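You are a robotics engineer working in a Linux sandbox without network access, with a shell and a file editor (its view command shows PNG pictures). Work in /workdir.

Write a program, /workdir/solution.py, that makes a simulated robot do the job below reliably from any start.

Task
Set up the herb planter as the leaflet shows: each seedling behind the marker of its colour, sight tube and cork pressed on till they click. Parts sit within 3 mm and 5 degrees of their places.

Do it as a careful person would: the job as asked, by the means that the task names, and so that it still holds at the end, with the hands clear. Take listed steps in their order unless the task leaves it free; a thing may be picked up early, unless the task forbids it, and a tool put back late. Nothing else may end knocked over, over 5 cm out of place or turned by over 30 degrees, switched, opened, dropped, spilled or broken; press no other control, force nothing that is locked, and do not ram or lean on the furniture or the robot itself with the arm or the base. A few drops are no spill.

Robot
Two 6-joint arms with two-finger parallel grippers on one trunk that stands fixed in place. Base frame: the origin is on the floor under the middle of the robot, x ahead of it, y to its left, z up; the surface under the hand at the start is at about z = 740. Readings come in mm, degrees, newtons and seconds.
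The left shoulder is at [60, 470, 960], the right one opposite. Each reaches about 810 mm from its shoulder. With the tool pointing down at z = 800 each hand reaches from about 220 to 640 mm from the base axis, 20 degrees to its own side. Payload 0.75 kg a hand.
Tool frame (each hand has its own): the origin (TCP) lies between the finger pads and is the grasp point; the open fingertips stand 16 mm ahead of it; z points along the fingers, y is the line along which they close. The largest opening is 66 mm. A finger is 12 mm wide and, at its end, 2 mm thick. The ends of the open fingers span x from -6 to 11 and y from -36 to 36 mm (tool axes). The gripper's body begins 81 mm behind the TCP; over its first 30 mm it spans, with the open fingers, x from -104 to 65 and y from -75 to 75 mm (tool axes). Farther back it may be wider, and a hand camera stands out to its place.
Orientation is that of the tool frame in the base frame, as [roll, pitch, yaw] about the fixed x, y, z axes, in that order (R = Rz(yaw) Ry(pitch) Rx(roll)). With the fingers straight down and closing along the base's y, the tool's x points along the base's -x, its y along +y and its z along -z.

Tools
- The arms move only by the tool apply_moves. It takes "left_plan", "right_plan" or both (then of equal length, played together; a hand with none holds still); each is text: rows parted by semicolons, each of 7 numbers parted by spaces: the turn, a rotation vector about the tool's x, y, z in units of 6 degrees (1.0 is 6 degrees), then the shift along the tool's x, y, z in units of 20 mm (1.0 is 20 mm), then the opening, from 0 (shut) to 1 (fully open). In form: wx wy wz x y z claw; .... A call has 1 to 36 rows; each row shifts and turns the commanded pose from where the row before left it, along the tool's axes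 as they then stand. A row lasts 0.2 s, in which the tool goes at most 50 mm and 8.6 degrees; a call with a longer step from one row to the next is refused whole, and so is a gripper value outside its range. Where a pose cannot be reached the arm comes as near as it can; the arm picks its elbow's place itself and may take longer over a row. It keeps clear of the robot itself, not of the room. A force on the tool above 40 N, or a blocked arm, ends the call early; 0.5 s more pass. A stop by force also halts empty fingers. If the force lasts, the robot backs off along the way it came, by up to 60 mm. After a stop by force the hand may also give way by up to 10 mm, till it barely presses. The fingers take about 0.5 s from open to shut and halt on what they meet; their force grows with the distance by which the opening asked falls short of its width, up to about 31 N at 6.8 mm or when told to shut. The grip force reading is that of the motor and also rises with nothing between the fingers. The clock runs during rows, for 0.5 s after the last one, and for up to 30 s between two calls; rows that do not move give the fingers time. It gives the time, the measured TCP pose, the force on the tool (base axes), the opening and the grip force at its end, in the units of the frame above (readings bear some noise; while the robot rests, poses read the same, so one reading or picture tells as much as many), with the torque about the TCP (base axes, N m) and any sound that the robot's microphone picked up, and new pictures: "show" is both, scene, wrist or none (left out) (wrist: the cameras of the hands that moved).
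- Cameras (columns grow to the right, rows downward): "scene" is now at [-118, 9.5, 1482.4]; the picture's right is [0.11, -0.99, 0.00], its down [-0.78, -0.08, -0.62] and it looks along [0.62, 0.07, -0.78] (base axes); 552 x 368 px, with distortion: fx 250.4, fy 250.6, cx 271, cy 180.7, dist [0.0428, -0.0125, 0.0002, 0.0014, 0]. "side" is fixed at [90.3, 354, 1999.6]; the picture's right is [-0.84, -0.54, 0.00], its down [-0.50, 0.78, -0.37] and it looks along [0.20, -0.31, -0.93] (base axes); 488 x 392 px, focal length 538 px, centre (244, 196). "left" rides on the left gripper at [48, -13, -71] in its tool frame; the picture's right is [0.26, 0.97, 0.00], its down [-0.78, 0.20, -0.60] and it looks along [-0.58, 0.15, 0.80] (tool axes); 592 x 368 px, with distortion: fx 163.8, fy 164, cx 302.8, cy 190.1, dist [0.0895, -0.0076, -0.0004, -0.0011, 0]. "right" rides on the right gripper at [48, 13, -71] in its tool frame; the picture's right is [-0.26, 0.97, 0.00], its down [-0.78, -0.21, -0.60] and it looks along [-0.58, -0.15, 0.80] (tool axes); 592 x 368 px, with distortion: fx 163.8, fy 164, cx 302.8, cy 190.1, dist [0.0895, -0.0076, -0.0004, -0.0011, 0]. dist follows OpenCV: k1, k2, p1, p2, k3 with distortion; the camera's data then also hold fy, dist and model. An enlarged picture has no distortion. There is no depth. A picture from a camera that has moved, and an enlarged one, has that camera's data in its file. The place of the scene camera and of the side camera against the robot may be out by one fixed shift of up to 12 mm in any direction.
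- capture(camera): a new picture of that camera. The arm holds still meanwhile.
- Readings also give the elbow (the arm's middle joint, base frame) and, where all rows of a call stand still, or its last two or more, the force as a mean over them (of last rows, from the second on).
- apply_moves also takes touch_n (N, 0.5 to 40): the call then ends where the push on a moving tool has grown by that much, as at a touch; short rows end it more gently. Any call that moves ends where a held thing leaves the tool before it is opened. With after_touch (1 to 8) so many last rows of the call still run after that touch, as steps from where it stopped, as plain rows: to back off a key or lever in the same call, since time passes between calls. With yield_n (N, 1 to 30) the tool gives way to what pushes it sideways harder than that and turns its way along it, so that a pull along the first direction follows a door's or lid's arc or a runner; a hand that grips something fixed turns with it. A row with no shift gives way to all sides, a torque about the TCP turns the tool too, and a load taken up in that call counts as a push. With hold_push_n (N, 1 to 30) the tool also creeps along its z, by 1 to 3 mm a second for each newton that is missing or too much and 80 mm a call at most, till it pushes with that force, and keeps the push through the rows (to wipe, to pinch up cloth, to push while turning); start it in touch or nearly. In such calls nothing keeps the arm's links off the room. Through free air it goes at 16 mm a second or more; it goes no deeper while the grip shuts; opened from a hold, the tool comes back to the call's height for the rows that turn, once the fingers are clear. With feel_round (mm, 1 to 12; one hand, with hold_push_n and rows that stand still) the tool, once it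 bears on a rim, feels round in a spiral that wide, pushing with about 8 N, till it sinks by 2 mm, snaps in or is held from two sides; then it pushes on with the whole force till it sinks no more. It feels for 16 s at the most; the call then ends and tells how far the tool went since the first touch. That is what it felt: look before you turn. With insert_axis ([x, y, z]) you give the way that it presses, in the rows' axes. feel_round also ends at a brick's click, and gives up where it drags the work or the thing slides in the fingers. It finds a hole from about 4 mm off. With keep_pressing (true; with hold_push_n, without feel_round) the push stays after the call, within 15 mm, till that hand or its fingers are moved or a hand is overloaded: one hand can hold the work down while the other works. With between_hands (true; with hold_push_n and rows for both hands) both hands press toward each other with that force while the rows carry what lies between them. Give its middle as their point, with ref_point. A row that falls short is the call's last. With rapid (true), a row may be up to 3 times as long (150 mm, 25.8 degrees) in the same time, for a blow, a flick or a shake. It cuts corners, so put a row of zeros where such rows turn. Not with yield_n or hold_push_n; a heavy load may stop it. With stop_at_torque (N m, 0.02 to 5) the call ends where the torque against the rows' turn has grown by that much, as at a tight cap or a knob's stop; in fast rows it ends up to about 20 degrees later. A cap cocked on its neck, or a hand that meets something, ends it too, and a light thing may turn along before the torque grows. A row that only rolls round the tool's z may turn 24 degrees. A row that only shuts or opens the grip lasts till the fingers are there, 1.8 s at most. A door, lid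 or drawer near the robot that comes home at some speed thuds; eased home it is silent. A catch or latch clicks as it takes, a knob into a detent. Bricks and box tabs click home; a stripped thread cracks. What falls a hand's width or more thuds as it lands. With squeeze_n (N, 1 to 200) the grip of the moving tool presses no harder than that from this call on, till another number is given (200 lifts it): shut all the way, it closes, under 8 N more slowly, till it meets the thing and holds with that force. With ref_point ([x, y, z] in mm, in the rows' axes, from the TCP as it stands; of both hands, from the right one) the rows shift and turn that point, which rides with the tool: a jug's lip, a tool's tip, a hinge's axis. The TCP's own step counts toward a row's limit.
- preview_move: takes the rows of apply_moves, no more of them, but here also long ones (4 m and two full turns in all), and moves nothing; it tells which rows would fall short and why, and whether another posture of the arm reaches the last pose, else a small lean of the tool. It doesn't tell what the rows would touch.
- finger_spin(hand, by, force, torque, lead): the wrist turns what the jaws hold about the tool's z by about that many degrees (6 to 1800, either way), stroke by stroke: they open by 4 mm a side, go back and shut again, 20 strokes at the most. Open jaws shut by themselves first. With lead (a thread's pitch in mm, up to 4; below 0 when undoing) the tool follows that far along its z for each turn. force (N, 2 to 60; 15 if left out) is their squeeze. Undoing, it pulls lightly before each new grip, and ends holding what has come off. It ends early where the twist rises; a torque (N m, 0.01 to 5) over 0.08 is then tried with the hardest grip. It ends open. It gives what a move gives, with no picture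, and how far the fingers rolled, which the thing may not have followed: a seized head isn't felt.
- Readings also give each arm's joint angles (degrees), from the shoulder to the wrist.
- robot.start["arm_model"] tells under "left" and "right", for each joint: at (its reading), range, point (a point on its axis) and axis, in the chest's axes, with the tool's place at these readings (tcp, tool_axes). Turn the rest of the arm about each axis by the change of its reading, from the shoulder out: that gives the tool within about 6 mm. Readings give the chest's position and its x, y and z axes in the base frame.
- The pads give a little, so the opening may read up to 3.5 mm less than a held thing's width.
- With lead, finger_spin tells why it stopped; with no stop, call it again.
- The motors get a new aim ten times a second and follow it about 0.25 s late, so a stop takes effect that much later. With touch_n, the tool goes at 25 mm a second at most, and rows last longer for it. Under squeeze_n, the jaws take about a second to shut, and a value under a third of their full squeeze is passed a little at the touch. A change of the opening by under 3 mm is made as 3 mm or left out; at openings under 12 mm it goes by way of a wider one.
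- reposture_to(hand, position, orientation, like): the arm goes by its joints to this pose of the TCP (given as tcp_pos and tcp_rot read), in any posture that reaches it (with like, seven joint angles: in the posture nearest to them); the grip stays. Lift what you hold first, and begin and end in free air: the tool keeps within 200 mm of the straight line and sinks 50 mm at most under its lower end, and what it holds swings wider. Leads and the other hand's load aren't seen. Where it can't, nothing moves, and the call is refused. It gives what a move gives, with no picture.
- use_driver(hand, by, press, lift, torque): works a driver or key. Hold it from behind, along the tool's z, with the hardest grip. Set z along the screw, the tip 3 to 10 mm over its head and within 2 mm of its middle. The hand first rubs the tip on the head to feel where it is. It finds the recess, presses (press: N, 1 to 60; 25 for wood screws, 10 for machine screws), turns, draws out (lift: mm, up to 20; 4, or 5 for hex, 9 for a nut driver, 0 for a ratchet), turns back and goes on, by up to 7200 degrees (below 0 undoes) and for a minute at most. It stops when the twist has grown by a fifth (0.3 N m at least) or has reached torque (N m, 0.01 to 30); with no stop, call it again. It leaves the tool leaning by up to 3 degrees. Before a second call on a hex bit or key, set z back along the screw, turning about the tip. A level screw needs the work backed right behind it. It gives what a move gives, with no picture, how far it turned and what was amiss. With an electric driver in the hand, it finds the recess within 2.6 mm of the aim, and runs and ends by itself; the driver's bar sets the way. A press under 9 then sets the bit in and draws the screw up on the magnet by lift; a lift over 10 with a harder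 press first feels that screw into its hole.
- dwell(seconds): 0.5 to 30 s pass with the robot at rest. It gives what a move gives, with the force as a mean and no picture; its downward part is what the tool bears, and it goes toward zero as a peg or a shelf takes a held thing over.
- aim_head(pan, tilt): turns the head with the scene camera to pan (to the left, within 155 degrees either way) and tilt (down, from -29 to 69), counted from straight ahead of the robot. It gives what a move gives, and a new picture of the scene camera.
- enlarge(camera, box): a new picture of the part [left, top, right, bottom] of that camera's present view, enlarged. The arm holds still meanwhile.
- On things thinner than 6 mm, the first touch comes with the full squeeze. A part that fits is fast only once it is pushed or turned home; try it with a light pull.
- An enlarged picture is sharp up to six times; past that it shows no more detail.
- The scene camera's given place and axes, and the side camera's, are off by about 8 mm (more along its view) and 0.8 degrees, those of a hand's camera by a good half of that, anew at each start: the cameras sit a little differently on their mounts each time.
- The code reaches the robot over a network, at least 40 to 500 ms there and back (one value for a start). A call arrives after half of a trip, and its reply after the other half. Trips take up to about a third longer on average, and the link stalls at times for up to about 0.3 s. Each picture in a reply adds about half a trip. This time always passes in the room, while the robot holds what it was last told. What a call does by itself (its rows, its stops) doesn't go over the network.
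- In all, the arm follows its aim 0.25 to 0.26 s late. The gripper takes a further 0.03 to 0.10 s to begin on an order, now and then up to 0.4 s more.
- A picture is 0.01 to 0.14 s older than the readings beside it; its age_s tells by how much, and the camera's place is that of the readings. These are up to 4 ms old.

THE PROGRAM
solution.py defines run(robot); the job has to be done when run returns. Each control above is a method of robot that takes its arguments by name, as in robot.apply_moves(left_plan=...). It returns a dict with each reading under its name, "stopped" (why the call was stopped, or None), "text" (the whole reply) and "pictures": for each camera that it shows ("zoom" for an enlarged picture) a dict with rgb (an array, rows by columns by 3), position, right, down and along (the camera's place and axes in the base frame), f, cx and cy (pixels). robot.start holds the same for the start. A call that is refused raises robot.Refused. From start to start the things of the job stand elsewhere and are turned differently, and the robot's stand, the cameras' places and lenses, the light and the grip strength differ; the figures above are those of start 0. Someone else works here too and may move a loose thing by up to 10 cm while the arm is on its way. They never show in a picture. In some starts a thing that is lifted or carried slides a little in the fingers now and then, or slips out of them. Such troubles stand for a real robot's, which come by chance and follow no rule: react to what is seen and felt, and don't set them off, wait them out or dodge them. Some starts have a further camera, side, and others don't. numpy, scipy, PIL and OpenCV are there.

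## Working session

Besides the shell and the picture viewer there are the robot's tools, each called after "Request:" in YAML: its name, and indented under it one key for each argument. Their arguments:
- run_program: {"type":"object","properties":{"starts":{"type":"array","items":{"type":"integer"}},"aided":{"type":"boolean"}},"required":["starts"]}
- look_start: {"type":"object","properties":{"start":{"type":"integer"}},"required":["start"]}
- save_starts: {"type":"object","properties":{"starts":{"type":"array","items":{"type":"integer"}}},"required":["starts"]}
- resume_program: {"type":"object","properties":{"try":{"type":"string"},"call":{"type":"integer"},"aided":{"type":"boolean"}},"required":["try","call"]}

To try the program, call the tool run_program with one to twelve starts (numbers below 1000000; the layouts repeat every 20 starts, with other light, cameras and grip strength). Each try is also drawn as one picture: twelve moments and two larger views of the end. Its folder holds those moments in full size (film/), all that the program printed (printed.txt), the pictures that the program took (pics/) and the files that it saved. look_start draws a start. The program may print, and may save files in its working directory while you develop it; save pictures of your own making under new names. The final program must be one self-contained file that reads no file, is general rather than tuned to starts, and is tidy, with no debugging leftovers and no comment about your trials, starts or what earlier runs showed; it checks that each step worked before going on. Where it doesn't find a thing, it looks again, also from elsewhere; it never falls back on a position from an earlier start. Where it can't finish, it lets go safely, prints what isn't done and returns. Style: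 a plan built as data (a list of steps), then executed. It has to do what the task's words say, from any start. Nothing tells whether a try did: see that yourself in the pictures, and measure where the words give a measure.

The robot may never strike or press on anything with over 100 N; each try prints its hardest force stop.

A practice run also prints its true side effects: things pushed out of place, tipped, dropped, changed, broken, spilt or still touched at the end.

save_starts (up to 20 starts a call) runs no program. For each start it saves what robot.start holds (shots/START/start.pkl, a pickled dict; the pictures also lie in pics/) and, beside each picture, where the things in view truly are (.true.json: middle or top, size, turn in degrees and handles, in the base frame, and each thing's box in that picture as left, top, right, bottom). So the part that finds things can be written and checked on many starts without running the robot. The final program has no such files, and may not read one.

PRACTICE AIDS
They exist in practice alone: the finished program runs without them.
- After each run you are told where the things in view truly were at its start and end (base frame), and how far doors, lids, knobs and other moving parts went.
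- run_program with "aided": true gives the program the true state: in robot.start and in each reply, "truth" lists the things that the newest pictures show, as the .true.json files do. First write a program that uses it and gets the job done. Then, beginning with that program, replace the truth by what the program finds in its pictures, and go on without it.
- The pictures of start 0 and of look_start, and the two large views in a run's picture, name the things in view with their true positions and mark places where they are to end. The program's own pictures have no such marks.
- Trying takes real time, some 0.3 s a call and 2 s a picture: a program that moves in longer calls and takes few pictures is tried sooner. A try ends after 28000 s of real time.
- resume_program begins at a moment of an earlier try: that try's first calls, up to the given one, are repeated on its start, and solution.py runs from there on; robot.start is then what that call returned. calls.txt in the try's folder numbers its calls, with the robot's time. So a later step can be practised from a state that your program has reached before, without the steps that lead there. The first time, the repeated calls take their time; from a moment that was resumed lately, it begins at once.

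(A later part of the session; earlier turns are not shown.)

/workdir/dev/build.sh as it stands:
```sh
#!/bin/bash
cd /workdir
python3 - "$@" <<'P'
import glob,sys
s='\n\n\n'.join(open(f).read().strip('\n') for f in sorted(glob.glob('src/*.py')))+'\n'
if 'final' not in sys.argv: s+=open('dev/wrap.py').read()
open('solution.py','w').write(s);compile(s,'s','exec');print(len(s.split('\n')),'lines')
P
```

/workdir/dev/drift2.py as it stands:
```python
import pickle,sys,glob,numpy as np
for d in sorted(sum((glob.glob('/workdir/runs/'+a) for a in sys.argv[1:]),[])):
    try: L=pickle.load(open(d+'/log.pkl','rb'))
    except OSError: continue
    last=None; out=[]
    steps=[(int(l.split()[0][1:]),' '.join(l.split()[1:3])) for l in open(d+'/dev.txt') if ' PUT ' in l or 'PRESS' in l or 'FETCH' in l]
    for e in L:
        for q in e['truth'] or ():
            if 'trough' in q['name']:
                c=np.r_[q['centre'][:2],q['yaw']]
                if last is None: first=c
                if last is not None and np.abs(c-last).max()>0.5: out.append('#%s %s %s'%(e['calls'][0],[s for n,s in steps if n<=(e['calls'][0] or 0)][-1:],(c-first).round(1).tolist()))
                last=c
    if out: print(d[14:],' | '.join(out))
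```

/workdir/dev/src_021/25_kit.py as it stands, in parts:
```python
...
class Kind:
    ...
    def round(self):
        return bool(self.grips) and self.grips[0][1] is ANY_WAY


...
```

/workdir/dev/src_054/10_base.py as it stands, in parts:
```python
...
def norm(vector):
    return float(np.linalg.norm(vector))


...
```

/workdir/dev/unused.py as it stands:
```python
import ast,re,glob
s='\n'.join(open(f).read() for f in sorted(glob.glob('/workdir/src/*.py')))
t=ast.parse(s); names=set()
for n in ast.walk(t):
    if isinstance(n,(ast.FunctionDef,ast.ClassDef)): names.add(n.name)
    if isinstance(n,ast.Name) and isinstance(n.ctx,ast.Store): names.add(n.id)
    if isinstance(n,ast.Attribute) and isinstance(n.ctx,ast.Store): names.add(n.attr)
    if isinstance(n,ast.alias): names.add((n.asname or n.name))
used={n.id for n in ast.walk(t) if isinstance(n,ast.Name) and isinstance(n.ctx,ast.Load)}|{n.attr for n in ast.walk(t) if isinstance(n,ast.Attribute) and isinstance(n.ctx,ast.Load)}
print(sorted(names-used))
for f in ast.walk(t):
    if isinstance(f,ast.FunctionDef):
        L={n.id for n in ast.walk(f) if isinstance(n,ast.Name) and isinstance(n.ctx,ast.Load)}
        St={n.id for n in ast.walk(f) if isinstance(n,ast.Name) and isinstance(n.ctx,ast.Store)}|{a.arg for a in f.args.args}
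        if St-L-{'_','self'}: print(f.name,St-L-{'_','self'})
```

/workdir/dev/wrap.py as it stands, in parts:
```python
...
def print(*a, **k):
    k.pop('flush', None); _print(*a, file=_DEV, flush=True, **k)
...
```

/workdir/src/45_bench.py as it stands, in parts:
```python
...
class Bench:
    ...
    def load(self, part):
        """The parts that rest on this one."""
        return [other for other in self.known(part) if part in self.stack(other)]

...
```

Request:
run_program:
  starts: [700,702,704,706,707,709,712,714,715,716,718,719]
  aided: true

```text
start 700: the program ran to its end; ended at 975 s after 589 calls; force stops 0; side effects: none; picture: runs/055_start700/film.png
truly, at the start (base frame, mm): level float middle [390.0, 195.0, 785.0], turned -90.0 degrees; bamboo deck middle [394.0, -5.0, 763.0], turned -90.0 degrees; slotted plant pot middle [305.0, 190.0, 771.0], turned -90.0 degrees; basil seedling middle [305.0, -123.0, 790.0], turned -90.0 degrees; basil marker middle [530.0, -210.0, 779.0], turned -90.0 degrees; slotted plant pot middle [305.0, 107.0, 771.0], turned -90.0 degrees; chives seedling middle [305.0, -193.0, 797.0], turned -90.0 degrees; chives marker middle [390.0, -210.0, 779.0], turned -90.0 degrees; slotted plant pot middle [305.0, 24.0, 771.0], turned -90.0 degrees; parsley seedling middle [305.0, -53.0, 787.0], turned -90.0 degrees; parsley marker middle [460.0, -210.0, 779.0], turned -90.0 degrees; clear sight tube middle [535.0, 195.0, 774.0], turned -90.0 degrees; cork stopper middle [465.0, 197.0, 765.0], turned -90.0 degrees; knurled gland nut middle [333.0, -325.0, 747.0], turned -90.0 degrees; blue planter trough middle [503.0, -5.0, 777.0], turned -90.0 degrees; potting board middle [430.0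, -5.0, 754.0], turned -90.0 degrees
truly, at the end (base frame, mm): level float middle [510.0, 117.0, 792.0], turned -90.0 degrees; bamboo deck middle [511.0, -5.0, 807.0], turned -90.0 degrees; slotted plant pot middle [511.0, 64.0, 805.0], turned -135.0 degrees; basil seedling middle [511.0, 64.0, 828.0], turned -84.0 degrees; basil marker middle [466.0, 65.0, 807.0], turned -90.0 degrees; slotted plant pot middle [511.0, -6.0, 805.0], turned -112.0 degrees; chives seedling middle [510.0, -6.0, 835.0], turned -45.0 degrees; chives marker middle [466.0, -5.0, 807.0], turned -89.0 degrees; slotted plant pot middle [511.0, -75.0, 805.0], turned -98.0 degrees; parsley seedling middle [510.0, -75.0, 825.0], turned -104.0 degrees; parsley marker middle [466.0, -75.0, 807.0], turned -90.0 degrees; clear sight tube middle [511.0, 118.0, 835.0], turned -90.0 degrees; cork stopper middle [511.0, -128.0, 813.0], turned -162.0 degrees; knurled gland nut middle [333.0, -325.0, 747.0], turned -90.0 degrees; green index cap middle [312.0, -502.0, 747.0], turned -90.0 degrees; knurled gland nut middle [402.0, -325.0, 747.0], turned -90.0 degrees

start 702: the program ran to its end; ended at 1200 s after 581 calls; force stops 0; side effects: none; picture: runs/055_start702/film.png
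truly, at the start (base frame, mm): level float middle [390.0, 195.0, 785.0], turned -90.0 degrees; bamboo deck middle [394.0, -5.0, 763.0], turned -90.0 degrees; slotted plant pot middle [305.0, 190.0, 771.0], turned -90.0 degrees; basil seedling middle [305.0, -123.0, 790.0], turned -90.0 degrees; basil marker middle [530.0, -210.0, 779.0], turned -90.0 degrees; slotted plant pot middle [305.0, 107.0, 771.0], turned -90.0 degrees; chives seedling middle [305.0, -193.0, 797.0], turned -90.0 degrees; chives marker middle [390.0, -210.0, 779.0], turned -90.0 degrees; slotted plant pot middle [305.0, 24.0, 771.0], turned -90.0 degrees; parsley seedling middle [305.0, -53.0, 787.0], turned -90.0 degrees; parsley marker middle [460.0, -210.0, 779.0], turned -90.0 degrees; clear sight tube middle [535.0, 195.0, 774.0], turned -90.0 degrees; cork stopper middle [465.0, 197.0, 765.0], turned -90.0 degrees; blue planter trough middle [503.0, -5.0, 777.0], turned -90.0 degrees; potting board middle [430.0, -5.0, 754.0], turned -90.0 degrees; breakfast tray middle [438.0, 394.0, 756.0], turned -90.0 degrees
truly, at the end (base frame, mm): level float middle [510.0, 118.0, 792.0], turned -90.0 degrees; bamboo deck middle [510.0, -4.0, 807.0], turned -90.0 degrees; slotted plant pot middle [509.0, 66.0, 805.0], turned -101.0 degrees; basil seedling middle [509.0, 66.0, 828.0], turned -83.0 degrees; basil marker middle [466.0, 65.0, 807.0], turned -91.0 degrees; slotted plant pot middle [510.0, -4.0, 805.0], turned -113.0 degrees; chives seedling middle [510.0, -5.0, 835.0], turned -42.0 degrees; chives marker middle [466.0, -5.0, 807.0], turned -89.0 degrees; slotted plant pot middle [510.0, -74.0, 805.0], turned -100.0 degrees; parsley seedling middle [510.0, -75.0, 825.0], turned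 -113.0 degrees; parsley marker middle [466.0, -75.0, 807.0], turned -90.0 degrees; clear sight tube middle [509.0, 119.0, 835.0], turned -99.0 degrees; cork stopper middle [510.0, -127.0, 813.0], turned -174.0 degrees; knurled gland nut middle [333.0, -325.0, 747.0], turned -90.0 degrees; green index cap middle [312.0, -502.0, 747.0], turned -90.0 degrees; knurled gland nut middle [402.0, -325.0, 747.0], turned -90.0 degrees

start 704: the program ran to its end; ended at 1142 s after 652 calls; force stops 0; side effects: none; picture: runs/055_start704/film.png
truly, at the start (base frame, mm): level float middle [390.0, 195.0, 785.0], turned -90.0 degrees; bamboo deck middle [394.0, -5.0, 763.0], turned -90.0 degrees; slotted plant pot middle [305.0, 190.0, 771.0], turned -90.0 degrees; basil seedling middle [305.0, -123.0, 790.0], turned -90.0 degrees; basil marker middle [530.0, -210.0, 779.0], turned -90.0 degrees; slotted plant pot middle [305.0, 107.0, 771.0], turned -90.0 degrees; chives seedling middle [305.0, -193.0, 797.0], turned -90.0 degrees; chives marker middle [390.0, -210.0, 779.0], turned -90.0 degrees; slotted plant pot middle [305.0, 24.0, 771.0], turned -90.0 degrees; parsley seedling middle [305.0, -53.0, 787.0], turned -90.0 degrees; parsley marker middle [460.0, -210.0, 779.0], turned -90.0 degrees; clear sight tube middle [535.0, 195.0, 774.0], turned -90.0 degrees; cork stopper middle [465.0, 197.0, 765.0], turned -90.0 degrees; breakfast tray middle [438.0, 394.0, 756.0], turned -90.0 degrees; potting board middle [430.0, -5.0, 754.0], turned -90.0 degrees; blue planter trough middle [503.0, -5.0, 777.0], turned -90.0 degrees
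truly, at the end (base frame, mm): level float middle [511.0, 118.0, 792.0], turned -90.0 degrees; bamboo deck middle [511.0, -4.0, 807.0], turned -90.0 degrees; slotted plant pot middle [511.0, 66.0, 805.0], turned -102.0 degrees; basil seedling middle [511.0, 67.0, 828.0], turned -81.0 degrees; basil marker middle [466.0, 65.0, 807.0], turned -90.0 degrees; slotted plant pot middle [511.0, -5.0, 805.0], turned -111.0 degrees; chives seedling middle [510.0, -5.0, 835.0], turned -26.0 degrees; chives marker middle [466.0, -5.0, 807.0], turned -89.0 degrees; slotted plant pot middle [511.0, -75.0, 805.0], turned -100.0 degrees; parsley seedling middle [512.0, -75.0, 825.0], turned -117.0 degrees; parsley marker middle [466.0, -76.0, 807.0], turned -90.0 degrees; clear sight tube middle [511.0, 119.0, 835.0], turned -90.0 degrees; cork stopper middle [511.0, -127.0, 813.0], turned -156.0 degrees; knurled gland nut middle [333.0, -325.0, 747.0], turned -90.0 degrees; green index cap middle [312.0, -502.0, 747.0], turned -90.0 degrees; knurled gland nut middle [402.0, -325.0, 747.0], turned -90.0 degrees

start 706: the program ran to its end; ended at 1213 s after 728 calls; force stops 0; side effects: none; picture: runs/055_start706/film.png
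truly, at the start (base frame, mm): level float middle [490.0, 245.0, 785.0], turned -90.0 degrees; bamboo deck middle [494.0, 45.0, 763.0], turned -90.0 degrees; slotted plant pot middle [405.0, 240.0, 771.0], turned -90.0 degrees; basil seedling middle [405.0, -73.0, 790.0], turned -90.0 degrees; basil marker middle [630.0, -160.0, 779.0], turned -90.0 degrees; slotted plant pot middle [405.0, 157.0, 771.0], turned -90.0 degrees; chives seedling middle [405.0, -143.0, 797.0], turned -90.0 degrees; chives marker middle [490.0, -160.0, 779.0], turned -90.0 degrees; slotted plant pot middle [405.0, 74.0, 771.0], turned -90.0 degrees; parsley seedling middle [405.0, -3.0, 787.0], turned -90.0 degrees; parsley marker middle [560.0, -160.0, 779.0], turned -90.0 degrees; clear sight tube middle [635.0, 245.0, 774.0], turned -90.0 degrees; cork stopper middle [565.0, 247.0, 765.0], turned -90.0 degrees; knurled gland nut middle [433.0, -275.0, 747.0], turned -90.0 degrees; potting board middle [530.0, 45.0, 754.0], turned -90.0 degrees; knurled gland nut middle [502.0, -275.0, 747.0], turned -90.0 degrees
truly, at the end (base frame, mm): level float middle [611.0, 167.0, 792.0], turned -82.0 degrees; bamboo deck middle [610.0, 45.0, 807.0], turned -90.0 degrees; slotted plant pot middle [610.0, 115.0, 805.0], turned 146.0 degrees; basil seedling middle [611.0, 114.0, 828.0], turned -34.0 degrees; basil marker middle [566.0, 114.0, 807.0], turned -89.0 degrees; slotted plant pot middle [610.0, 45.0, 805.0], turned -20.0 degrees; chives seedling middle [610.0, 45.0, 835.0], turned -46.0 degrees; chives marker middle [566.0, 45.0, 807.0], turned -90.0 degrees; slotted plant pot middle [611.0, -24.0, 805.0], turned -49.0 degrees; parsley seedling middle [611.0, -24.0, 825.0],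 turned -45.0 degrees; parsley marker middle [566.0, -25.0, 807.0], turned -89.0 degrees; clear sight tube middle [610.0, 168.0, 835.0], turned -90.0 degrees; cork stopper middle [610.0, -78.0, 813.0], turned -164.0 degrees; green index cap middle [412.0, -452.0, 747.0], turned -90.0 degrees; red index cap middle [412.0, -512.0, 747.0], turned -90.0 degrees; knurled gland nut middle [433.0, -275.0, 747.0], turned -90.0 degrees

start 707: the program ran to its end; ended at 1339 s after 637 calls; force stops 0; side effects: none; picture: runs/055_start707/film.png
truly, at the start (base frame, mm): level float middle [390.0, 195.0, 785.0], turned -90.0 degrees; bamboo deck middle [394.0, -5.0, 763.0], turned -90.0 degrees; slotted plant pot middle [305.0, 190.0, 771.0], turned -90.0 degrees; basil seedling middle [305.0, -123.0, 790.0], turned -90.0 degrees; basil marker middle [530.0, -210.0, 779.0], turned -90.0 degrees; slotted plant pot middle [305.0, 107.0, 771.0], turned -90.0 degrees; chives seedling middle [305.0, -193.0, 797.0], turned -90.0 degrees; chives marker middle [390.0, -210.0, 779.0], turned -90.0 degrees; slotted plant pot middle [305.0, 24.0, 771.0], turned -90.0 degrees; parsley seedling middle [305.0, -53.0, 787.0], turned -90.0 degrees; parsley marker middle [460.0, -210.0, 779.0], turned -90.0 degrees; clear sight tube middle [535.0, 195.0, 774.0], turned -90.0 degrees; cork stopper middle [465.0, 197.0, 765.0], turned -90.0 degrees; knurled gland nut middle [333.0, -325.0, 747.0], turned -90.0 degrees; knurled gland nut middle [402.0, -325.0, 747.0], turned -90.0 degrees; potting board middle [430.0, -5.0, 754.0], turned -90.0 degrees
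truly, at the end (base frame, mm): level float middle [511.0, 118.0, 792.0], turned -90.0 degrees; bamboo deck middle [511.0, -5.0, 807.0], turned -90.0 degrees; slotted plant pot middle [511.0, 65.0, 805.0], turned -119.0 degrees; basil seedling middle [511.0, 65.0, 828.0], turned -84.0 degrees; basil marker middle [467.0, 65.0, 807.0], turned -90.0 degrees; slotted plant pot middle [512.0, -5.0, 805.0], turned -109.0 degrees; chives seedling middle [512.0, -6.0, 835.0], turned -34.0 degrees; chives marker middle [466.0, -4.0, 807.0], turned -89.0 degrees; slotted plant pot middle [511.0, -74.0, 805.0], turned -101.0 degrees; parsley seedling middle [511.0, -74.0, 825.0], turned -105.0 degrees; parsley marker middle [466.0, -75.0, 807.0], turned -90.0 degrees; clear sight tube middle [512.0, 118.0, 835.0], turned -99.0 degrees; cork stopper middle [511.0, -128.0, 813.0], turned -179.0 degrees; knurled gland nut middle [333.0, -325.0, 747.0], turned -90.0 degrees; green index cap middle [312.0, -502.0, 747.0], turned -90.0 degrees; knurled gland nut middle [402.0, -325.0, 747.0], turned -90.0 degrees

start 709: the program ran to its end; ended at 982 s after 605 calls; force stops 0; side effects: none; picture: runs/055_start709/film.png
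truly, at the start (base frame, mm): level float middle [390.0, 145.0, 785.0], turned -90.0 degrees; bamboo deck middle [394.0, -55.0, 763.0], turned -90.0 degrees; slotted plant pot middle [305.0, 140.0, 771.0], turned -90.0 degrees; basil seedling middle [305.0, -173.0, 790.0], turned -90.0 degrees; basil marker middle [530.0, -260.0, 779.0], turned -90.0 degrees; slotted plant pot middle [305.0, 57.0, 771.0], turned -90.0 degrees; chives seedling middle [305.0, -243.0, 797.0], turned -90.0 degrees; chives marker middle [390.0, -260.0, 779.0], turned -90.0 degrees; slotted plant pot middle [305.0, -26.0, 771.0], turned -90.0 degrees; parsley seedling middle [305.0, -103.0, 787.0], turned -90.0 degrees; parsley marker middle [460.0, -260.0, 779.0], turned -90.0 degrees; clear sight tube middle [535.0, 145.0, 774.0], turned -90.0 degrees; cork stopper middle [465.0, 147.0, 765.0], turned -90.0 degrees; knurled gland nut middle [402.0, -375.0, 747.0], turned -90.0 degrees; knurled gland nut middle [333.0, -375.0, 747.0], turned -90.0 degrees; knurled gland nut middle [471.0, -375.0, 747.0], turned -90.0 degrees
truly, at the end (base frame, mm): level float middle [510.0, 67.0, 792.0], turned -80.0 degrees; bamboo deck middle [510.0, -56.0, 807.0], turned -90.0 degrees; slotted plant pot middle [510.0, 14.0, 805.0], turned -109.0 degrees; basil seedling middle [510.0, 13.0, 828.0], turned -94.0 degrees; basil marker middle [465.0, 14.0, 807.0], turned -89.0 degrees; slotted plant pot middle [509.0, -55.0, 805.0], turned -110.0 degrees; chives seedling middle [509.0, -54.0, 835.0], turned -135.0 degrees; chives marker middle [465.0, -56.0, 807.0], turned -90.0 degrees; slotted plant pot middle [510.0, -126.0, 805.0], turned -99.0 degrees; parsley seedling middle [511.0,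 -126.0, 825.0], turned -106.0 degrees; parsley marker middle [465.0, -126.0, 807.0], turned -90.0 degrees; clear sight tube middle [509.0, 67.0, 835.0], turned -88.0 degrees; cork stopper middle [510.0, -179.0, 813.0], turned -179.0 degrees; knurled gland nut middle [333.0, -375.0, 747.0], turned -90.0 degrees; knurled gland nut middle [402.0, -375.0, 747.0], turned -90.0 degrees; green index cap middle [312.0, -552.0, 747.0], turned -90.0 degrees

start 712: the program ran to its end; ended at 1082 s after 617 calls; force stops 0; side effects: none; picture: runs/055_start712/film.png
truly, at the start (base frame, mm): level float middle [440.0, 245.0, 785.0], turned -90.0 degrees; bamboo deck middle [444.0, 45.0, 763.0], turned -90.0 degrees; slotted plant pot middle [355.0, 240.0, 771.0], turned -90.0 degrees; basil seedling middle [355.0, -73.0, 790.0], turned -90.0 degrees; basil marker middle [580.0, -160.0, 779.0], turned -90.0 degrees; slotted plant pot middle [355.0, 157.0, 771.0], turned -90.0 degrees; chives seedling middle [355.0, -143.0, 797.0], turned -90.0 degrees; chives marker middle [440.0, -160.0, 779.0], turned -90.0 degrees; slotted plant pot middle [355.0, 74.0, 771.0], turned -90.0 degrees; parsley seedling middle [355.0, -3.0, 787.0], turned -90.0 degrees; parsley marker middle [510.0, -160.0, 779.0], turned -90.0 degrees; clear sight tube middle [585.0, 245.0, 774.0], turned -90.0 degrees; cork stopper middle [515.0, 247.0, 765.0], turned -90.0 degrees; knurled gland nut middle [383.0, -275.0, 747.0], turned -90.0 degrees; knurled gland nut middle [452.0, -275.0, 747.0], turned -90.0 degrees; potting board middle [480.0, 45.0, 754.0], turned -90.0 degrees
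truly, at the end (base frame, mm): level float middle [559.0, 168.0, 792.0], turned -89.0 degrees; bamboo deck middle [559.0, 45.0, 807.0], turned -90.0 degrees; slotted plant pot middle [560.0, 114.0, 805.0], turned -140.0 degrees; basil seedling middle [560.0, 115.0, 828.0], turned -85.0 degrees; basil marker middle [516.0, 115.0, 807.0], turned -91.0 degrees; slotted plant pot middle [559.0, 44.0, 805.0], turned -130.0 degrees; chives seedling middle [559.0, 44.0, 835.0], turned -45.0 degrees; chives marker middle [516.0, 45.0, 807.0], turned -89.0 degrees; slotted plant pot middle [560.0, -25.0, 805.0], turned -40.0 degrees; parsley seedling middle [560.0, -24.0, 825.0], turned -64.0 degrees; parsley marker middle [516.0, -25.0, 807.0], turned -90.0 degrees; clear sight tube middle [559.0, 168.0, 835.0], turned -90.0 degrees; cork stopper middle [559.0, -78.0, 813.0], turned 170.0 degrees; green index cap middle [362.0, -452.0, 747.0], turned -90.0 degrees; red index cap middle [362.0, -512.0, 747.0], turned -90.0 degrees; knurled gland nut middle [383.0, -275.0, 747.0], turned -90.0 degrees

start 714: the program ran to its end; ended at 995 s after 617 calls; force stops 0; side effects: none; picture: runs/055_start714/film.png
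truly, at the start (base frame, mm): level float middle [390.0, 95.0, 785.0], turned -90.0 degrees; bamboo deck middle [394.0, -105.0, 763.0], turned -90.0 degrees; slotted plant pot middle [305.0, 90.0, 771.0], turned -90.0 degrees; basil seedling middle [305.0, -223.0, 790.0], turned -90.0 degrees; basil marker middle [530.0, -310.0, 779.0], turned -90.0 degrees; slotted plant pot middle [305.0, 7.0, 771.0], turned -90.0 degrees; chives seedling middle [305.0, -293.0, 797.0], turned -90.0 degrees; chives marker middle [390.0, -310.0, 779.0], turned -90.0 degrees; slotted plant pot middle [305.0, -76.0, 771.0], turned -90.0 degrees; parsley seedling middle [305.0, -153.0, 787.0], turned -90.0 degrees; parsley marker middle [460.0, -310.0, 779.0], turned -90.0 degrees; clear sight tube middle [535.0, 95.0, 774.0], turned -90.0 degrees; cork stopper middle [465.0, 97.0, 765.0], turned -90.0 degrees; knurled gland nut middle [333.0, -425.0, 747.0], turned -90.0 degrees; knurled gland nut middle [402.0, -425.0, 747.0], turned -90.0 degrees; knurled gland nut middle [471.0, -425.0, 747.0], turned -90.0 degrees
truly, at the end (base frame, mm): level float middle [512.0, 18.0, 792.0], turned -106.0 degrees; bamboo deck middle [511.0, -104.0, 807.0], turned -90.0 degrees; slotted plant pot middle [512.0, -34.0, 805.0], turned -106.0 degrees; basil seedling middle [513.0, -34.0, 828.0], turned -36.0 degrees; basil marker middle [467.0, -35.0, 807.0], turned -90.0 degrees; slotted plant pot middle [511.0, -104.0, 805.0], turned -110.0 degrees; chives seedling middle [511.0, -104.0, 835.0], turned -96.0 degrees; chives marker middle [467.0, -105.0, 807.0], turned -91.0 degrees; slotted plant pot middle [512.0, -174.0, 805.0], turned -100.0 degrees; parsley seedling middle [512.0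, -174.0, 825.0], turned -105.0 degrees; parsley marker middle [467.0, -174.0, 807.0], turned -90.0 degrees; clear sight tube middle [511.0, 19.0, 835.0], turned -100.0 degrees; cork stopper middle [511.0, -227.0, 813.0], turned -19.0 degrees; knurled gland nut middle [333.0, -425.0, 747.0], turned -90.0 degrees; knurled gland nut middle [402.0, -425.0, 747.0], turned -90.0 degrees; knurled gland nut middle [471.0, -425.0, 747.0], turned -90.0 degrees

start 715: the program ran to its end; ended at 1015 s after 627 calls; force stops 0; side effects: none; picture: runs/055_start715/film.png
truly, at the start (base frame, mm): level float middle [390.0, 195.0, 785.0], turned -90.0 degrees; bamboo deck middle [394.0, -5.0, 763.0], turned -90.0 degrees; slotted plant pot middle [305.0, 190.0, 771.0], turned -90.0 degrees; basil seedling middle [305.0, -123.0, 790.0], turned -90.0 degrees; basil marker middle [530.0, -210.0, 779.0], turned -90.0 degrees; slotted plant pot middle [305.0, 107.0, 771.0], turned -90.0 degrees; chives seedling middle [305.0, -193.0, 797.0], turned -90.0 degrees; chives marker middle [390.0, -210.0, 779.0], turned -90.0 degrees; slotted plant pot middle [305.0, 24.0, 771.0], turned -90.0 degrees; parsley seedling middle [305.0, -53.0, 787.0], turned -90.0 degrees; parsley marker middle [460.0, -210.0, 779.0], turned -90.0 degrees; clear sight tube middle [535.0, 195.0, 774.0], turned -90.0 degrees; cork stopper middle [465.0, 197.0, 765.0], turned -90.0 degrees; potting board middle [430.0, -5.0, 754.0], turned -90.0 degrees; blue planter trough middle [503.0, -5.0, 777.0], turned -90.0 degrees; knurled gland nut middle [333.0, -325.0, 747.0], turned -90.0 degrees
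truly, at the end (base frame, mm): level float middle [510.0, 118.0, 792.0], turned -90.0 degrees; bamboo deck middle [511.0, -6.0, 807.0], turned -90.0 degrees; slotted plant pot middle [511.0, 65.0, 805.0], turned -139.0 degrees; basil seedling middle [511.0, 64.0, 828.0], turned -86.0 degrees; basil marker middle [466.0, 65.0, 807.0], turned -90.0 degrees; slotted plant pot middle [511.0, -6.0, 805.0], turned -100.0 degrees; chives seedling middle [511.0, -6.0, 835.0], turned -35.0 degrees; chives marker middle [466.0, -5.0, 807.0], turned -90.0 degrees; slotted plant pot middle [510.0, -75.0, 805.0], turned -102.0 degrees; parsley seedling middle [511.0, -75.0, 825.0], turned -107.0 degrees; parsley marker middle [466.0, -75.0, 807.0], turned -90.0 degrees; clear sight tube middle [511.0, 117.0, 835.0], turned -100.0 degrees; cork stopper middle [510.0, -129.0, 813.0], turned -157.0 degrees; knurled gland nut middle [333.0, -325.0, 747.0], turned -90.0 degrees; green index cap middle [312.0, -502.0, 747.0], turned -90.0 degrees; knurled gland nut middle [402.0, -325.0, 747.0], turned -90.0 degrees

start 716: the program ran to its end; ended at 980 s after 601 calls; force stops 0; side effects: none; picture: runs/055_start716/film.png
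truly, at the start (base frame, mm): level float middle [440.0, 145.0, 785.0], turned -90.0 degrees; bamboo deck middle [444.0, -55.0, 763.0], turned -90.0 degrees; slotted plant pot middle [355.0, 140.0, 771.0], turned -90.0 degrees; basil seedling middle [355.0, -173.0, 790.0], turned -90.0 degrees; basil marker middle [580.0, -260.0, 779.0], turned -90.0 degrees; slotted plant pot middle [355.0, 57.0, 771.0], turned -90.0 degrees; chives seedling middle [355.0, -243.0, 797.0], turned -90.0 degrees; chives marker middle [440.0, -260.0, 779.0], turned -90.0 degrees; slotted plant pot middle [355.0, -26.0, 771.0], turned -90.0 degrees; parsley seedling middle [355.0, -103.0, 787.0], turned -90.0 degrees; parsley marker middle [510.0, -260.0, 779.0], turned -90.0 degrees; clear sight tube middle [585.0, 145.0, 774.0], turned -90.0 degrees; cork stopper middle [515.0, 147.0, 765.0], turned -90.0 degrees; potting board middle [480.0, -55.0, 754.0], turned -90.0 degrees; knurled gland nut middle [383.0, -375.0, 747.0], turned -90.0 degrees; blue planter trough middle [553.0, -55.0, 777.0], turned -90.0 degrees
truly, at the end (base frame, mm): level float middle [560.0, 68.0, 792.0], turned -73.0 degrees; bamboo deck middle [559.0, -55.0, 807.0], turned -90.0 degrees; slotted plant pot middle [559.0, 15.0, 805.0], turned -111.0 degrees; basil seedling middle [559.0, 15.0, 828.0], turned -94.0 degrees; basil marker middle [515.0, 14.0, 807.0], turned -90.0 degrees; slotted plant pot middle [560.0, -55.0, 805.0], turned -110.0 degrees; chives seedling middle [560.0, -54.0, 835.0], turned -135.0 degrees; chives marker middle [516.0, -55.0, 807.0], turned -90.0 degrees; slotted plant pot middle [560.0, -125.0, 805.0], turned -100.0 degrees; parsley seedling middle [560.0, -124.0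, 825.0], turned -105.0 degrees; parsley marker middle [516.0, -125.0, 807.0], turned -90.0 degrees; clear sight tube middle [559.0, 68.0, 835.0], turned -90.0 degrees; cork stopper middle [559.0, -178.0, 813.0], turned -155.0 degrees; knurled gland nut middle [383.0, -375.0, 747.0], turned -90.0 degrees; knurled gland nut middle [452.0, -375.0, 747.0], turned -90.0 degrees; green index cap middle [362.0, -552.0, 747.0], turned -90.0 degrees

start 718: the program ran to its end; ended at 1065 s after 630 calls; force stops 0; side effects: none; picture: runs/055_start718/film.png
truly, at the start (base frame, mm): level float middle [390.0, 95.0, 785.0], turned -90.0 degrees; bamboo deck middle [394.0, -105.0, 763.0], turned -90.0 degrees; slotted plant pot middle [305.0, 90.0, 771.0], turned -90.0 degrees; basil seedling middle [305.0, -223.0, 790.0], turned -90.0 degrees; basil marker middle [530.0, -310.0, 779.0], turned -90.0 degrees; slotted plant pot middle [305.0, 7.0, 771.0], turned -90.0 degrees; chives seedling middle [305.0, -293.0, 797.0], turned -90.0 degrees; chives marker middle [390.0, -310.0, 779.0], turned -90.0 degrees; slotted plant pot middle [305.0, -76.0, 771.0], turned -90.0 degrees; parsley seedling middle [305.0, -153.0, 787.0], turned -90.0 degrees; parsley marker middle [460.0, -310.0, 779.0], turned -90.0 degrees; clear sight tube middle [535.0, 95.0, 774.0], turned -90.0 degrees; cork stopper middle [465.0, 97.0, 765.0], turned -90.0 degrees; potting board middle [430.0, -105.0, 754.0], turned -90.0 degrees; blue planter trough middle [503.0, -105.0, 777.0], turned -90.0 degrees; breakfast tray middle [438.0, 294.0, 756.0], turned -90.0 degrees
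truly, at the end (base frame, mm): level float middle [511.0, 18.0, 792.0], turned -100.0 degrees; bamboo deck middle [510.0, -106.0, 807.0], turned -90.0 degrees; slotted plant pot middle [510.0, -35.0, 805.0], turned -99.0 degrees; basil seedling middle [511.0, -35.0, 828.0], turned -25.0 degrees; basil marker middle [466.0, -35.0, 807.0], turned -90.0 degrees; slotted plant pot middle [511.0, -105.0, 805.0], turned -85.0 degrees; chives seedling middle [511.0, -105.0, 835.0], turned -44.0 degrees; chives marker middle [466.0, -105.0, 807.0], turned -90.0 degrees; slotted plant pot middle [511.0, -175.0, 805.0], turned -90.0 degrees; parsley seedling middle [511.0, -175.0, 825.0], turned -104.0 degrees; parsley marker middle [467.0, -175.0, 807.0], turned -90.0 degrees; clear sight tube middle [510.0, 17.0, 835.0], turned -99.0 degrees; cork stopper middle [510.0, -229.0, 813.0], turned -157.0 degrees; knurled gland nut middle [333.0, -425.0, 747.0], turned -90.0 degrees; knurled gland nut middle [402.0, -425.0, 747.0], turned -90.0 degrees; breakfast tray middle [438.0, 294.0, 756.0], turned -90.0 degrees

start 719: the program ran to its end; ended at 1238 s after 671 calls; force stops 0; side effects: none; picture: runs/055_start719/film.png
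truly, at the start (base frame, mm): level float middle [440.0, 195.0, 785.0], turned -90.0 degrees; bamboo deck middle [444.0, -5.0, 763.0], turned -90.0 degrees; slotted plant pot middle [355.0, 190.0, 771.0], turned -90.0 degrees; basil seedling middle [355.0, -123.0, 790.0], turned -90.0 degrees; basil marker middle [580.0, -210.0, 779.0], turned -90.0 degrees; slotted plant pot middle [355.0, 107.0, 771.0], turned -90.0 degrees; chives seedling middle [355.0, -193.0, 797.0], turned -90.0 degrees; chives marker middle [440.0, -210.0, 779.0], turned -90.0 degrees; slotted plant pot middle [355.0, 24.0, 771.0], turned -90.0 degrees; parsley seedling middle [355.0, -53.0, 787.0], turned -90.0 degrees; parsley marker middle [510.0, -210.0, 779.0], turned -90.0 degrees; clear sight tube middle [585.0, 195.0, 774.0], turned -90.0 degrees; cork stopper middle [515.0, 197.0, 765.0], turned -90.0 degrees; potting board middle [480.0, -5.0, 754.0], turned -90.0 degrees; knurled gland nut middle [383.0, -325.0, 747.0], turned -90.0 degrees; blue planter trough middle [553.0, -5.0, 777.0], turned -90.0 degrees
truly, at the end (base frame, mm): level float middle [559.0, 118.0, 792.0], turned -90.0 degrees; bamboo deck middle [559.0, -5.0, 807.0], turned -90.0 degrees; slotted plant pot middle [560.0, 65.0, 805.0], turned -60.0 degrees; basil seedling middle [560.0, 64.0, 828.0], turned -84.0 degrees; basil marker middle [515.0, 65.0, 807.0], turned -90.0 degrees; slotted plant pot middle [559.0, -6.0, 805.0], turned -90.0 degrees; chives seedling middle [559.0, -6.0, 835.0], turned -46.0 degrees; chives marker middle [515.0, -5.0, 807.0], turned -89.0 degrees; slotted plant pot middle [559.0, -74.0, 805.0], turned -90.0 degrees; parsley seedling middle [559.0, -74.0, 825.0],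 turned -65.0 degrees; parsley marker middle [515.0, -76.0, 807.0], turned -90.0 degrees; clear sight tube middle [559.0, 118.0, 835.0], turned -100.0 degrees; cork stopper middle [559.0, -128.0, 813.0], turned -167.0 degrees; knurled gland nut middle [383.0, -325.0, 747.0], turned -90.0 degrees; green index cap middle [362.0, -502.0, 747.0], turned -90.0 degrees; knurled gland nut middle [452.0, -325.0, 747.0], turned -90.0 degrees
```

```bash
cd /workdir && python3 dev/ends.py '055*' && dev/tr '055*' && python3 dev/drift2.py '055*'; python3 - <<'P'
import glob,pickle,numpy as np
for pat in ('05[1]*','042*','055*'):
    R=[]
    for d in sorted(glob.glob('/workdir/runs/'+pat)):
        try: L=pickle.load(open(d+'/log.pkl','rb'))
        except OSError: continue
        tr=[e['truth'] for e in L if e['truth']]
        if not tr: continue
        t0=[q for T in tr for q in T if 'trough' in q['name']]
        for q in tr[-1]:
            if 'seedling' in q['name']:
                r=[]
                for b in (t0[0],t0[-1]):
                    v=np.array(q['centre'][:2])-b['centre'][:2]-(7,0); v[1]=(v[1]+35)%70-35; r.append(np.linalg.norm(v))
                if r[1]<6: R.append((*r,q['tilt']))
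    R=np.array(R); print(pat,len(R),'rms',np.sqrt((R**2).mean(0)).round(2),'max',R.max(0).round(2))
P
```

```text
055_start700   T+0+0 y0.0 D +1+0 P1 +1-1 P0 +1-1 P-1 +1+0 S1 +1-1 S0 -0-1 S-1 -0+0
055_start702   T+0+0 y0.0 D -0+1 P1 -1+1 P0 -0+1 P-1 -0+1 S1 -1+1 S0 -0+0 S-1 -0+0
055_start704   T+0+0 y0.0 D +1+1 P1 +1+1 P0 +1+0 P-1 +1+0 S1 +1+2 S0 -0+0 S-1 +2+0
055_start706   T+0+0 y0.0 D -0+0 P1 -0+0 P0 -0+0 P-1 +1+1 S1 +1-1 S0 -0+0 S-1 +1+1
055_start707   T+1+0 y0.0 D -0+0 P1 -0+0 P0 +1+0 P-1 -0+1 S1 -0+0 S0 +1-1 S-1 -0+1
055_start709   T+0+0 y0.0 D -0-1 P1 -0-1 P0 -1+0 P-1 -0-1 S1 -0-2 S0 -1+1 S-1 +1-1
055_start712   T+0+0 y0.0 D -1+0 P1 -0-1 P0 -1-1 P-1 -0+0 S1 -0+0 S0 -1-1 S-1 -0+1
055_start714   T+1+0 y0.0 D -0+1 P1 +1+1 P0 -0+1 P-1 +1+1 S1 +2+1 S0 -0+1 S-1 +1+1
055_start715   T+0+0 y0.0 D +1-1 P1 +1+0 P0 +1-1 P-1 -0+0 S1 +1-1 S0 +1-1 S-1 +1+0
055_start716   T+0+0 y0.0 D -1+0 P1 -1+0 P0 -0+0 P-1 -0+0 S1 -1+0 S0 -0+1 S-1 -0+1
055_start718   T+1+0 y0.0 D -1-1 P1 -1+0 P0 -0+0 P-1 -0+0 S1 -0+0 S0 -0+0 S-1 -0+0
055_start719   T-1+0 y0.0 D -0+0 P1 +1+0 P0 -0-1 P-1 -0+1 S1 +1-1 S0 -0-1 S-1 -0+1
[[-0.   0.1  0.1  0.3  0.4 -0.   0.5]
 [ 0.   0.  -0.2  0.3 -0.2 -0.2  0.4]]
[[0.7 0.8 0.7 0.5 0.9 0.6 0.6]
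 [0.7 0.7 0.7 0.6 1.1 0.8 0.6]]
== 055_start700
#7 survey missing [] 
#589 survey missing [] float 0.00
The planter is set up.
#589 END real 2152s cpu 336s
== 055_start702
#7 survey missing [] 
Trouble: the left camera does not show the cork where it was
#176 search cork 0.94/0r 0.52/0r 0.36/0r 0.0/0r 
#176 survey missing [] float 0.00
The planter is set up.
#581 END real 2339s cpu 340s
== 055_start704
#7 survey missing [] 
#652 survey missing [] float 0.00
The planter is set up.
#652 END real 2318s cpu 378s
== 055_start706
#7 survey missing [] 
Trouble: the left hand cannot reach that far
#113 survey missing ['deck'] board 0.64
#728 survey missing [] float 0.00
The planter is set up.
#728 END real 2444s cpu 394s
== 055_start707
#7 survey missing [] 
#637 survey missing [] float 0.00
The planter is set up.
#637 END real 2405s cpu 367s
== 055_start709
#7 survey missing [] 
#605 survey missing [] float 0.00
The planter is set up.
#605 END real 2187s cpu 354s
== 055_start712
#7 survey missing [] 
Trouble: the left camera does not show the cork where it was
#180 search cork 0.94/0r 0.56/0r 0.37/0r 0.0/0r 
#180 survey missing [] float 0.00
The planter is set up.
#617 END real 2268s cpu 354s
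== 055_start714
#7 survey missing [] 
#617 survey missing [] float 0.00
The planter is set up.
#617 END real 2194s cpu 340s
== 055_start715
#7 survey missing [] 
#627 survey missing [] float 0.00
The planter is set up.
#627 END real 2187s cpu 356s
== 055_start716
#7 survey missing [] 
#601 survey missing [] float 0.00
The planter is set up.
#601 END real 2159s cpu 331s
== 055_start718
#7 survey missing [] 
 #317 ['stopped in row 12 (right hand): the held thing left the tool; the commanded pose is now the measured one']
#317 SLIP pot at [486.3 -96.7 831.7] from [328.4 -10.1 752. ] ['travel', 'arrive', 'put'] F [2.3 2.1 1. ]
Trouble: the pot has slipped out of the right hand
#326 search pot 0.97/0r 0.43/0r 0.32/0r 0.3/0r 
#326 survey missing [] float 0.00
The planter is set up.
#630 END real 2256s cpu 342s
== 055_start719
#7 survey missing [] 
#671 survey missing [] float 0.00
The planter is set up.
#671 END real 2409s cpu 369s
055_start704 #442 ['PUT basil'] [1.0, 0.0, 0.0] | #542 ['PUT basil'] [0.0, 0.0, 0.0]
055_start707 #495 ['PUT basil'] [1.0, 0.0, 0.0]
055_start714 #45 ['PUT float'] [1.0, 0.0, 0.0]
055_start718 #467 ['PUT basil'] [1.0, 0.0, 0.0]
055_start719 #657 ['PUT parsley'] [-1.0, 0.0, 0.0]
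05[1]* 36 rms [1.93 1.61 0.  ] max [3.61 2.83 0.  ]
042* 33 rms [2.07 1.74 0.  ] max [3.   2.83 0.  ]
055* 36 rms [1.39 1.2  0.  ] max [3.16 2.24 0.  ]
```

```bash
cd /workdir && dev/build.sh final && awk 'length>100' solution.py | wc -l && python3 dev/unused.py; cp -r src dev/src_056 && cp solution.py dev/final_056.py && diff dev/final_054.py solution.py; md5sum solution.py; grep -n "open(\|pickle\|truth\|/workdir" solution.py; sed -n 1,30p solution.py
```

```text
2262 lines
0
['_', '__init__']
1039a1040,1045
>     def leeway(self, step):
>         """The level shift from a step's seat that makes up for the play of the parts under it."""
>         root, *others = self.stack(self.placed(step.base))
>         place = carry(root.pose, np.sum([step.at, *(part.step.at for part in others)], axis=0))
>         return carry(inverse(self.seat(step)), place)[:2].clip(-2, 2) * (not step.clicks)
> 
1846a1853
> SEATINGS = ((3, 1), (6, 0), (0, 0))
2096,2097c2103,2104
<         def seats(shove):
<             aside = (0, side * shove)
---
>         def seats(shove, share):
>             aside = share * bench.leeway(step) + (0, side * shove)
2110c2117
<                 and any(seats(shove) for shove in (3, 6, 0))):
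---
>                 and any(seats(*seating) for seating in SEATINGS)):
a90f233e37648f5cce0a7c369b3a140a  solution.py
"""Sets up the herb planter: float, deck, sight tube, cork, pots, seedlings and markers.

The head camera maps the kit by fitting models of the parts to the edges in its pictures. Each
hand is then steered by its own camera, which sees the held part and its place at once.
Lengths are in mm, angles in degrees unless a name says otherwise, poses are 4 x 4 matrices.
"""
from copy import copy
from dataclasses import dataclass, replace
from itertools import chain, cycle, product
from operator import itemgetter

import cv2
import numpy as np
from scipy.spatial import ConvexHull
from scipy.spatial.transform import Rotation

UP = np.array([0.0, 0.0, 1.0])
FIRST = itemgetter(0)


class Trouble(Exception):
    """A step did not go as planned."""


# ---------------------------------------------------------------------------------- poses

def turn(vector):
    """The rotation matrix of a rotation vector."""
    return cv2.Rodrigues(np.radians(np.asarray(vector, float)))[0]
```

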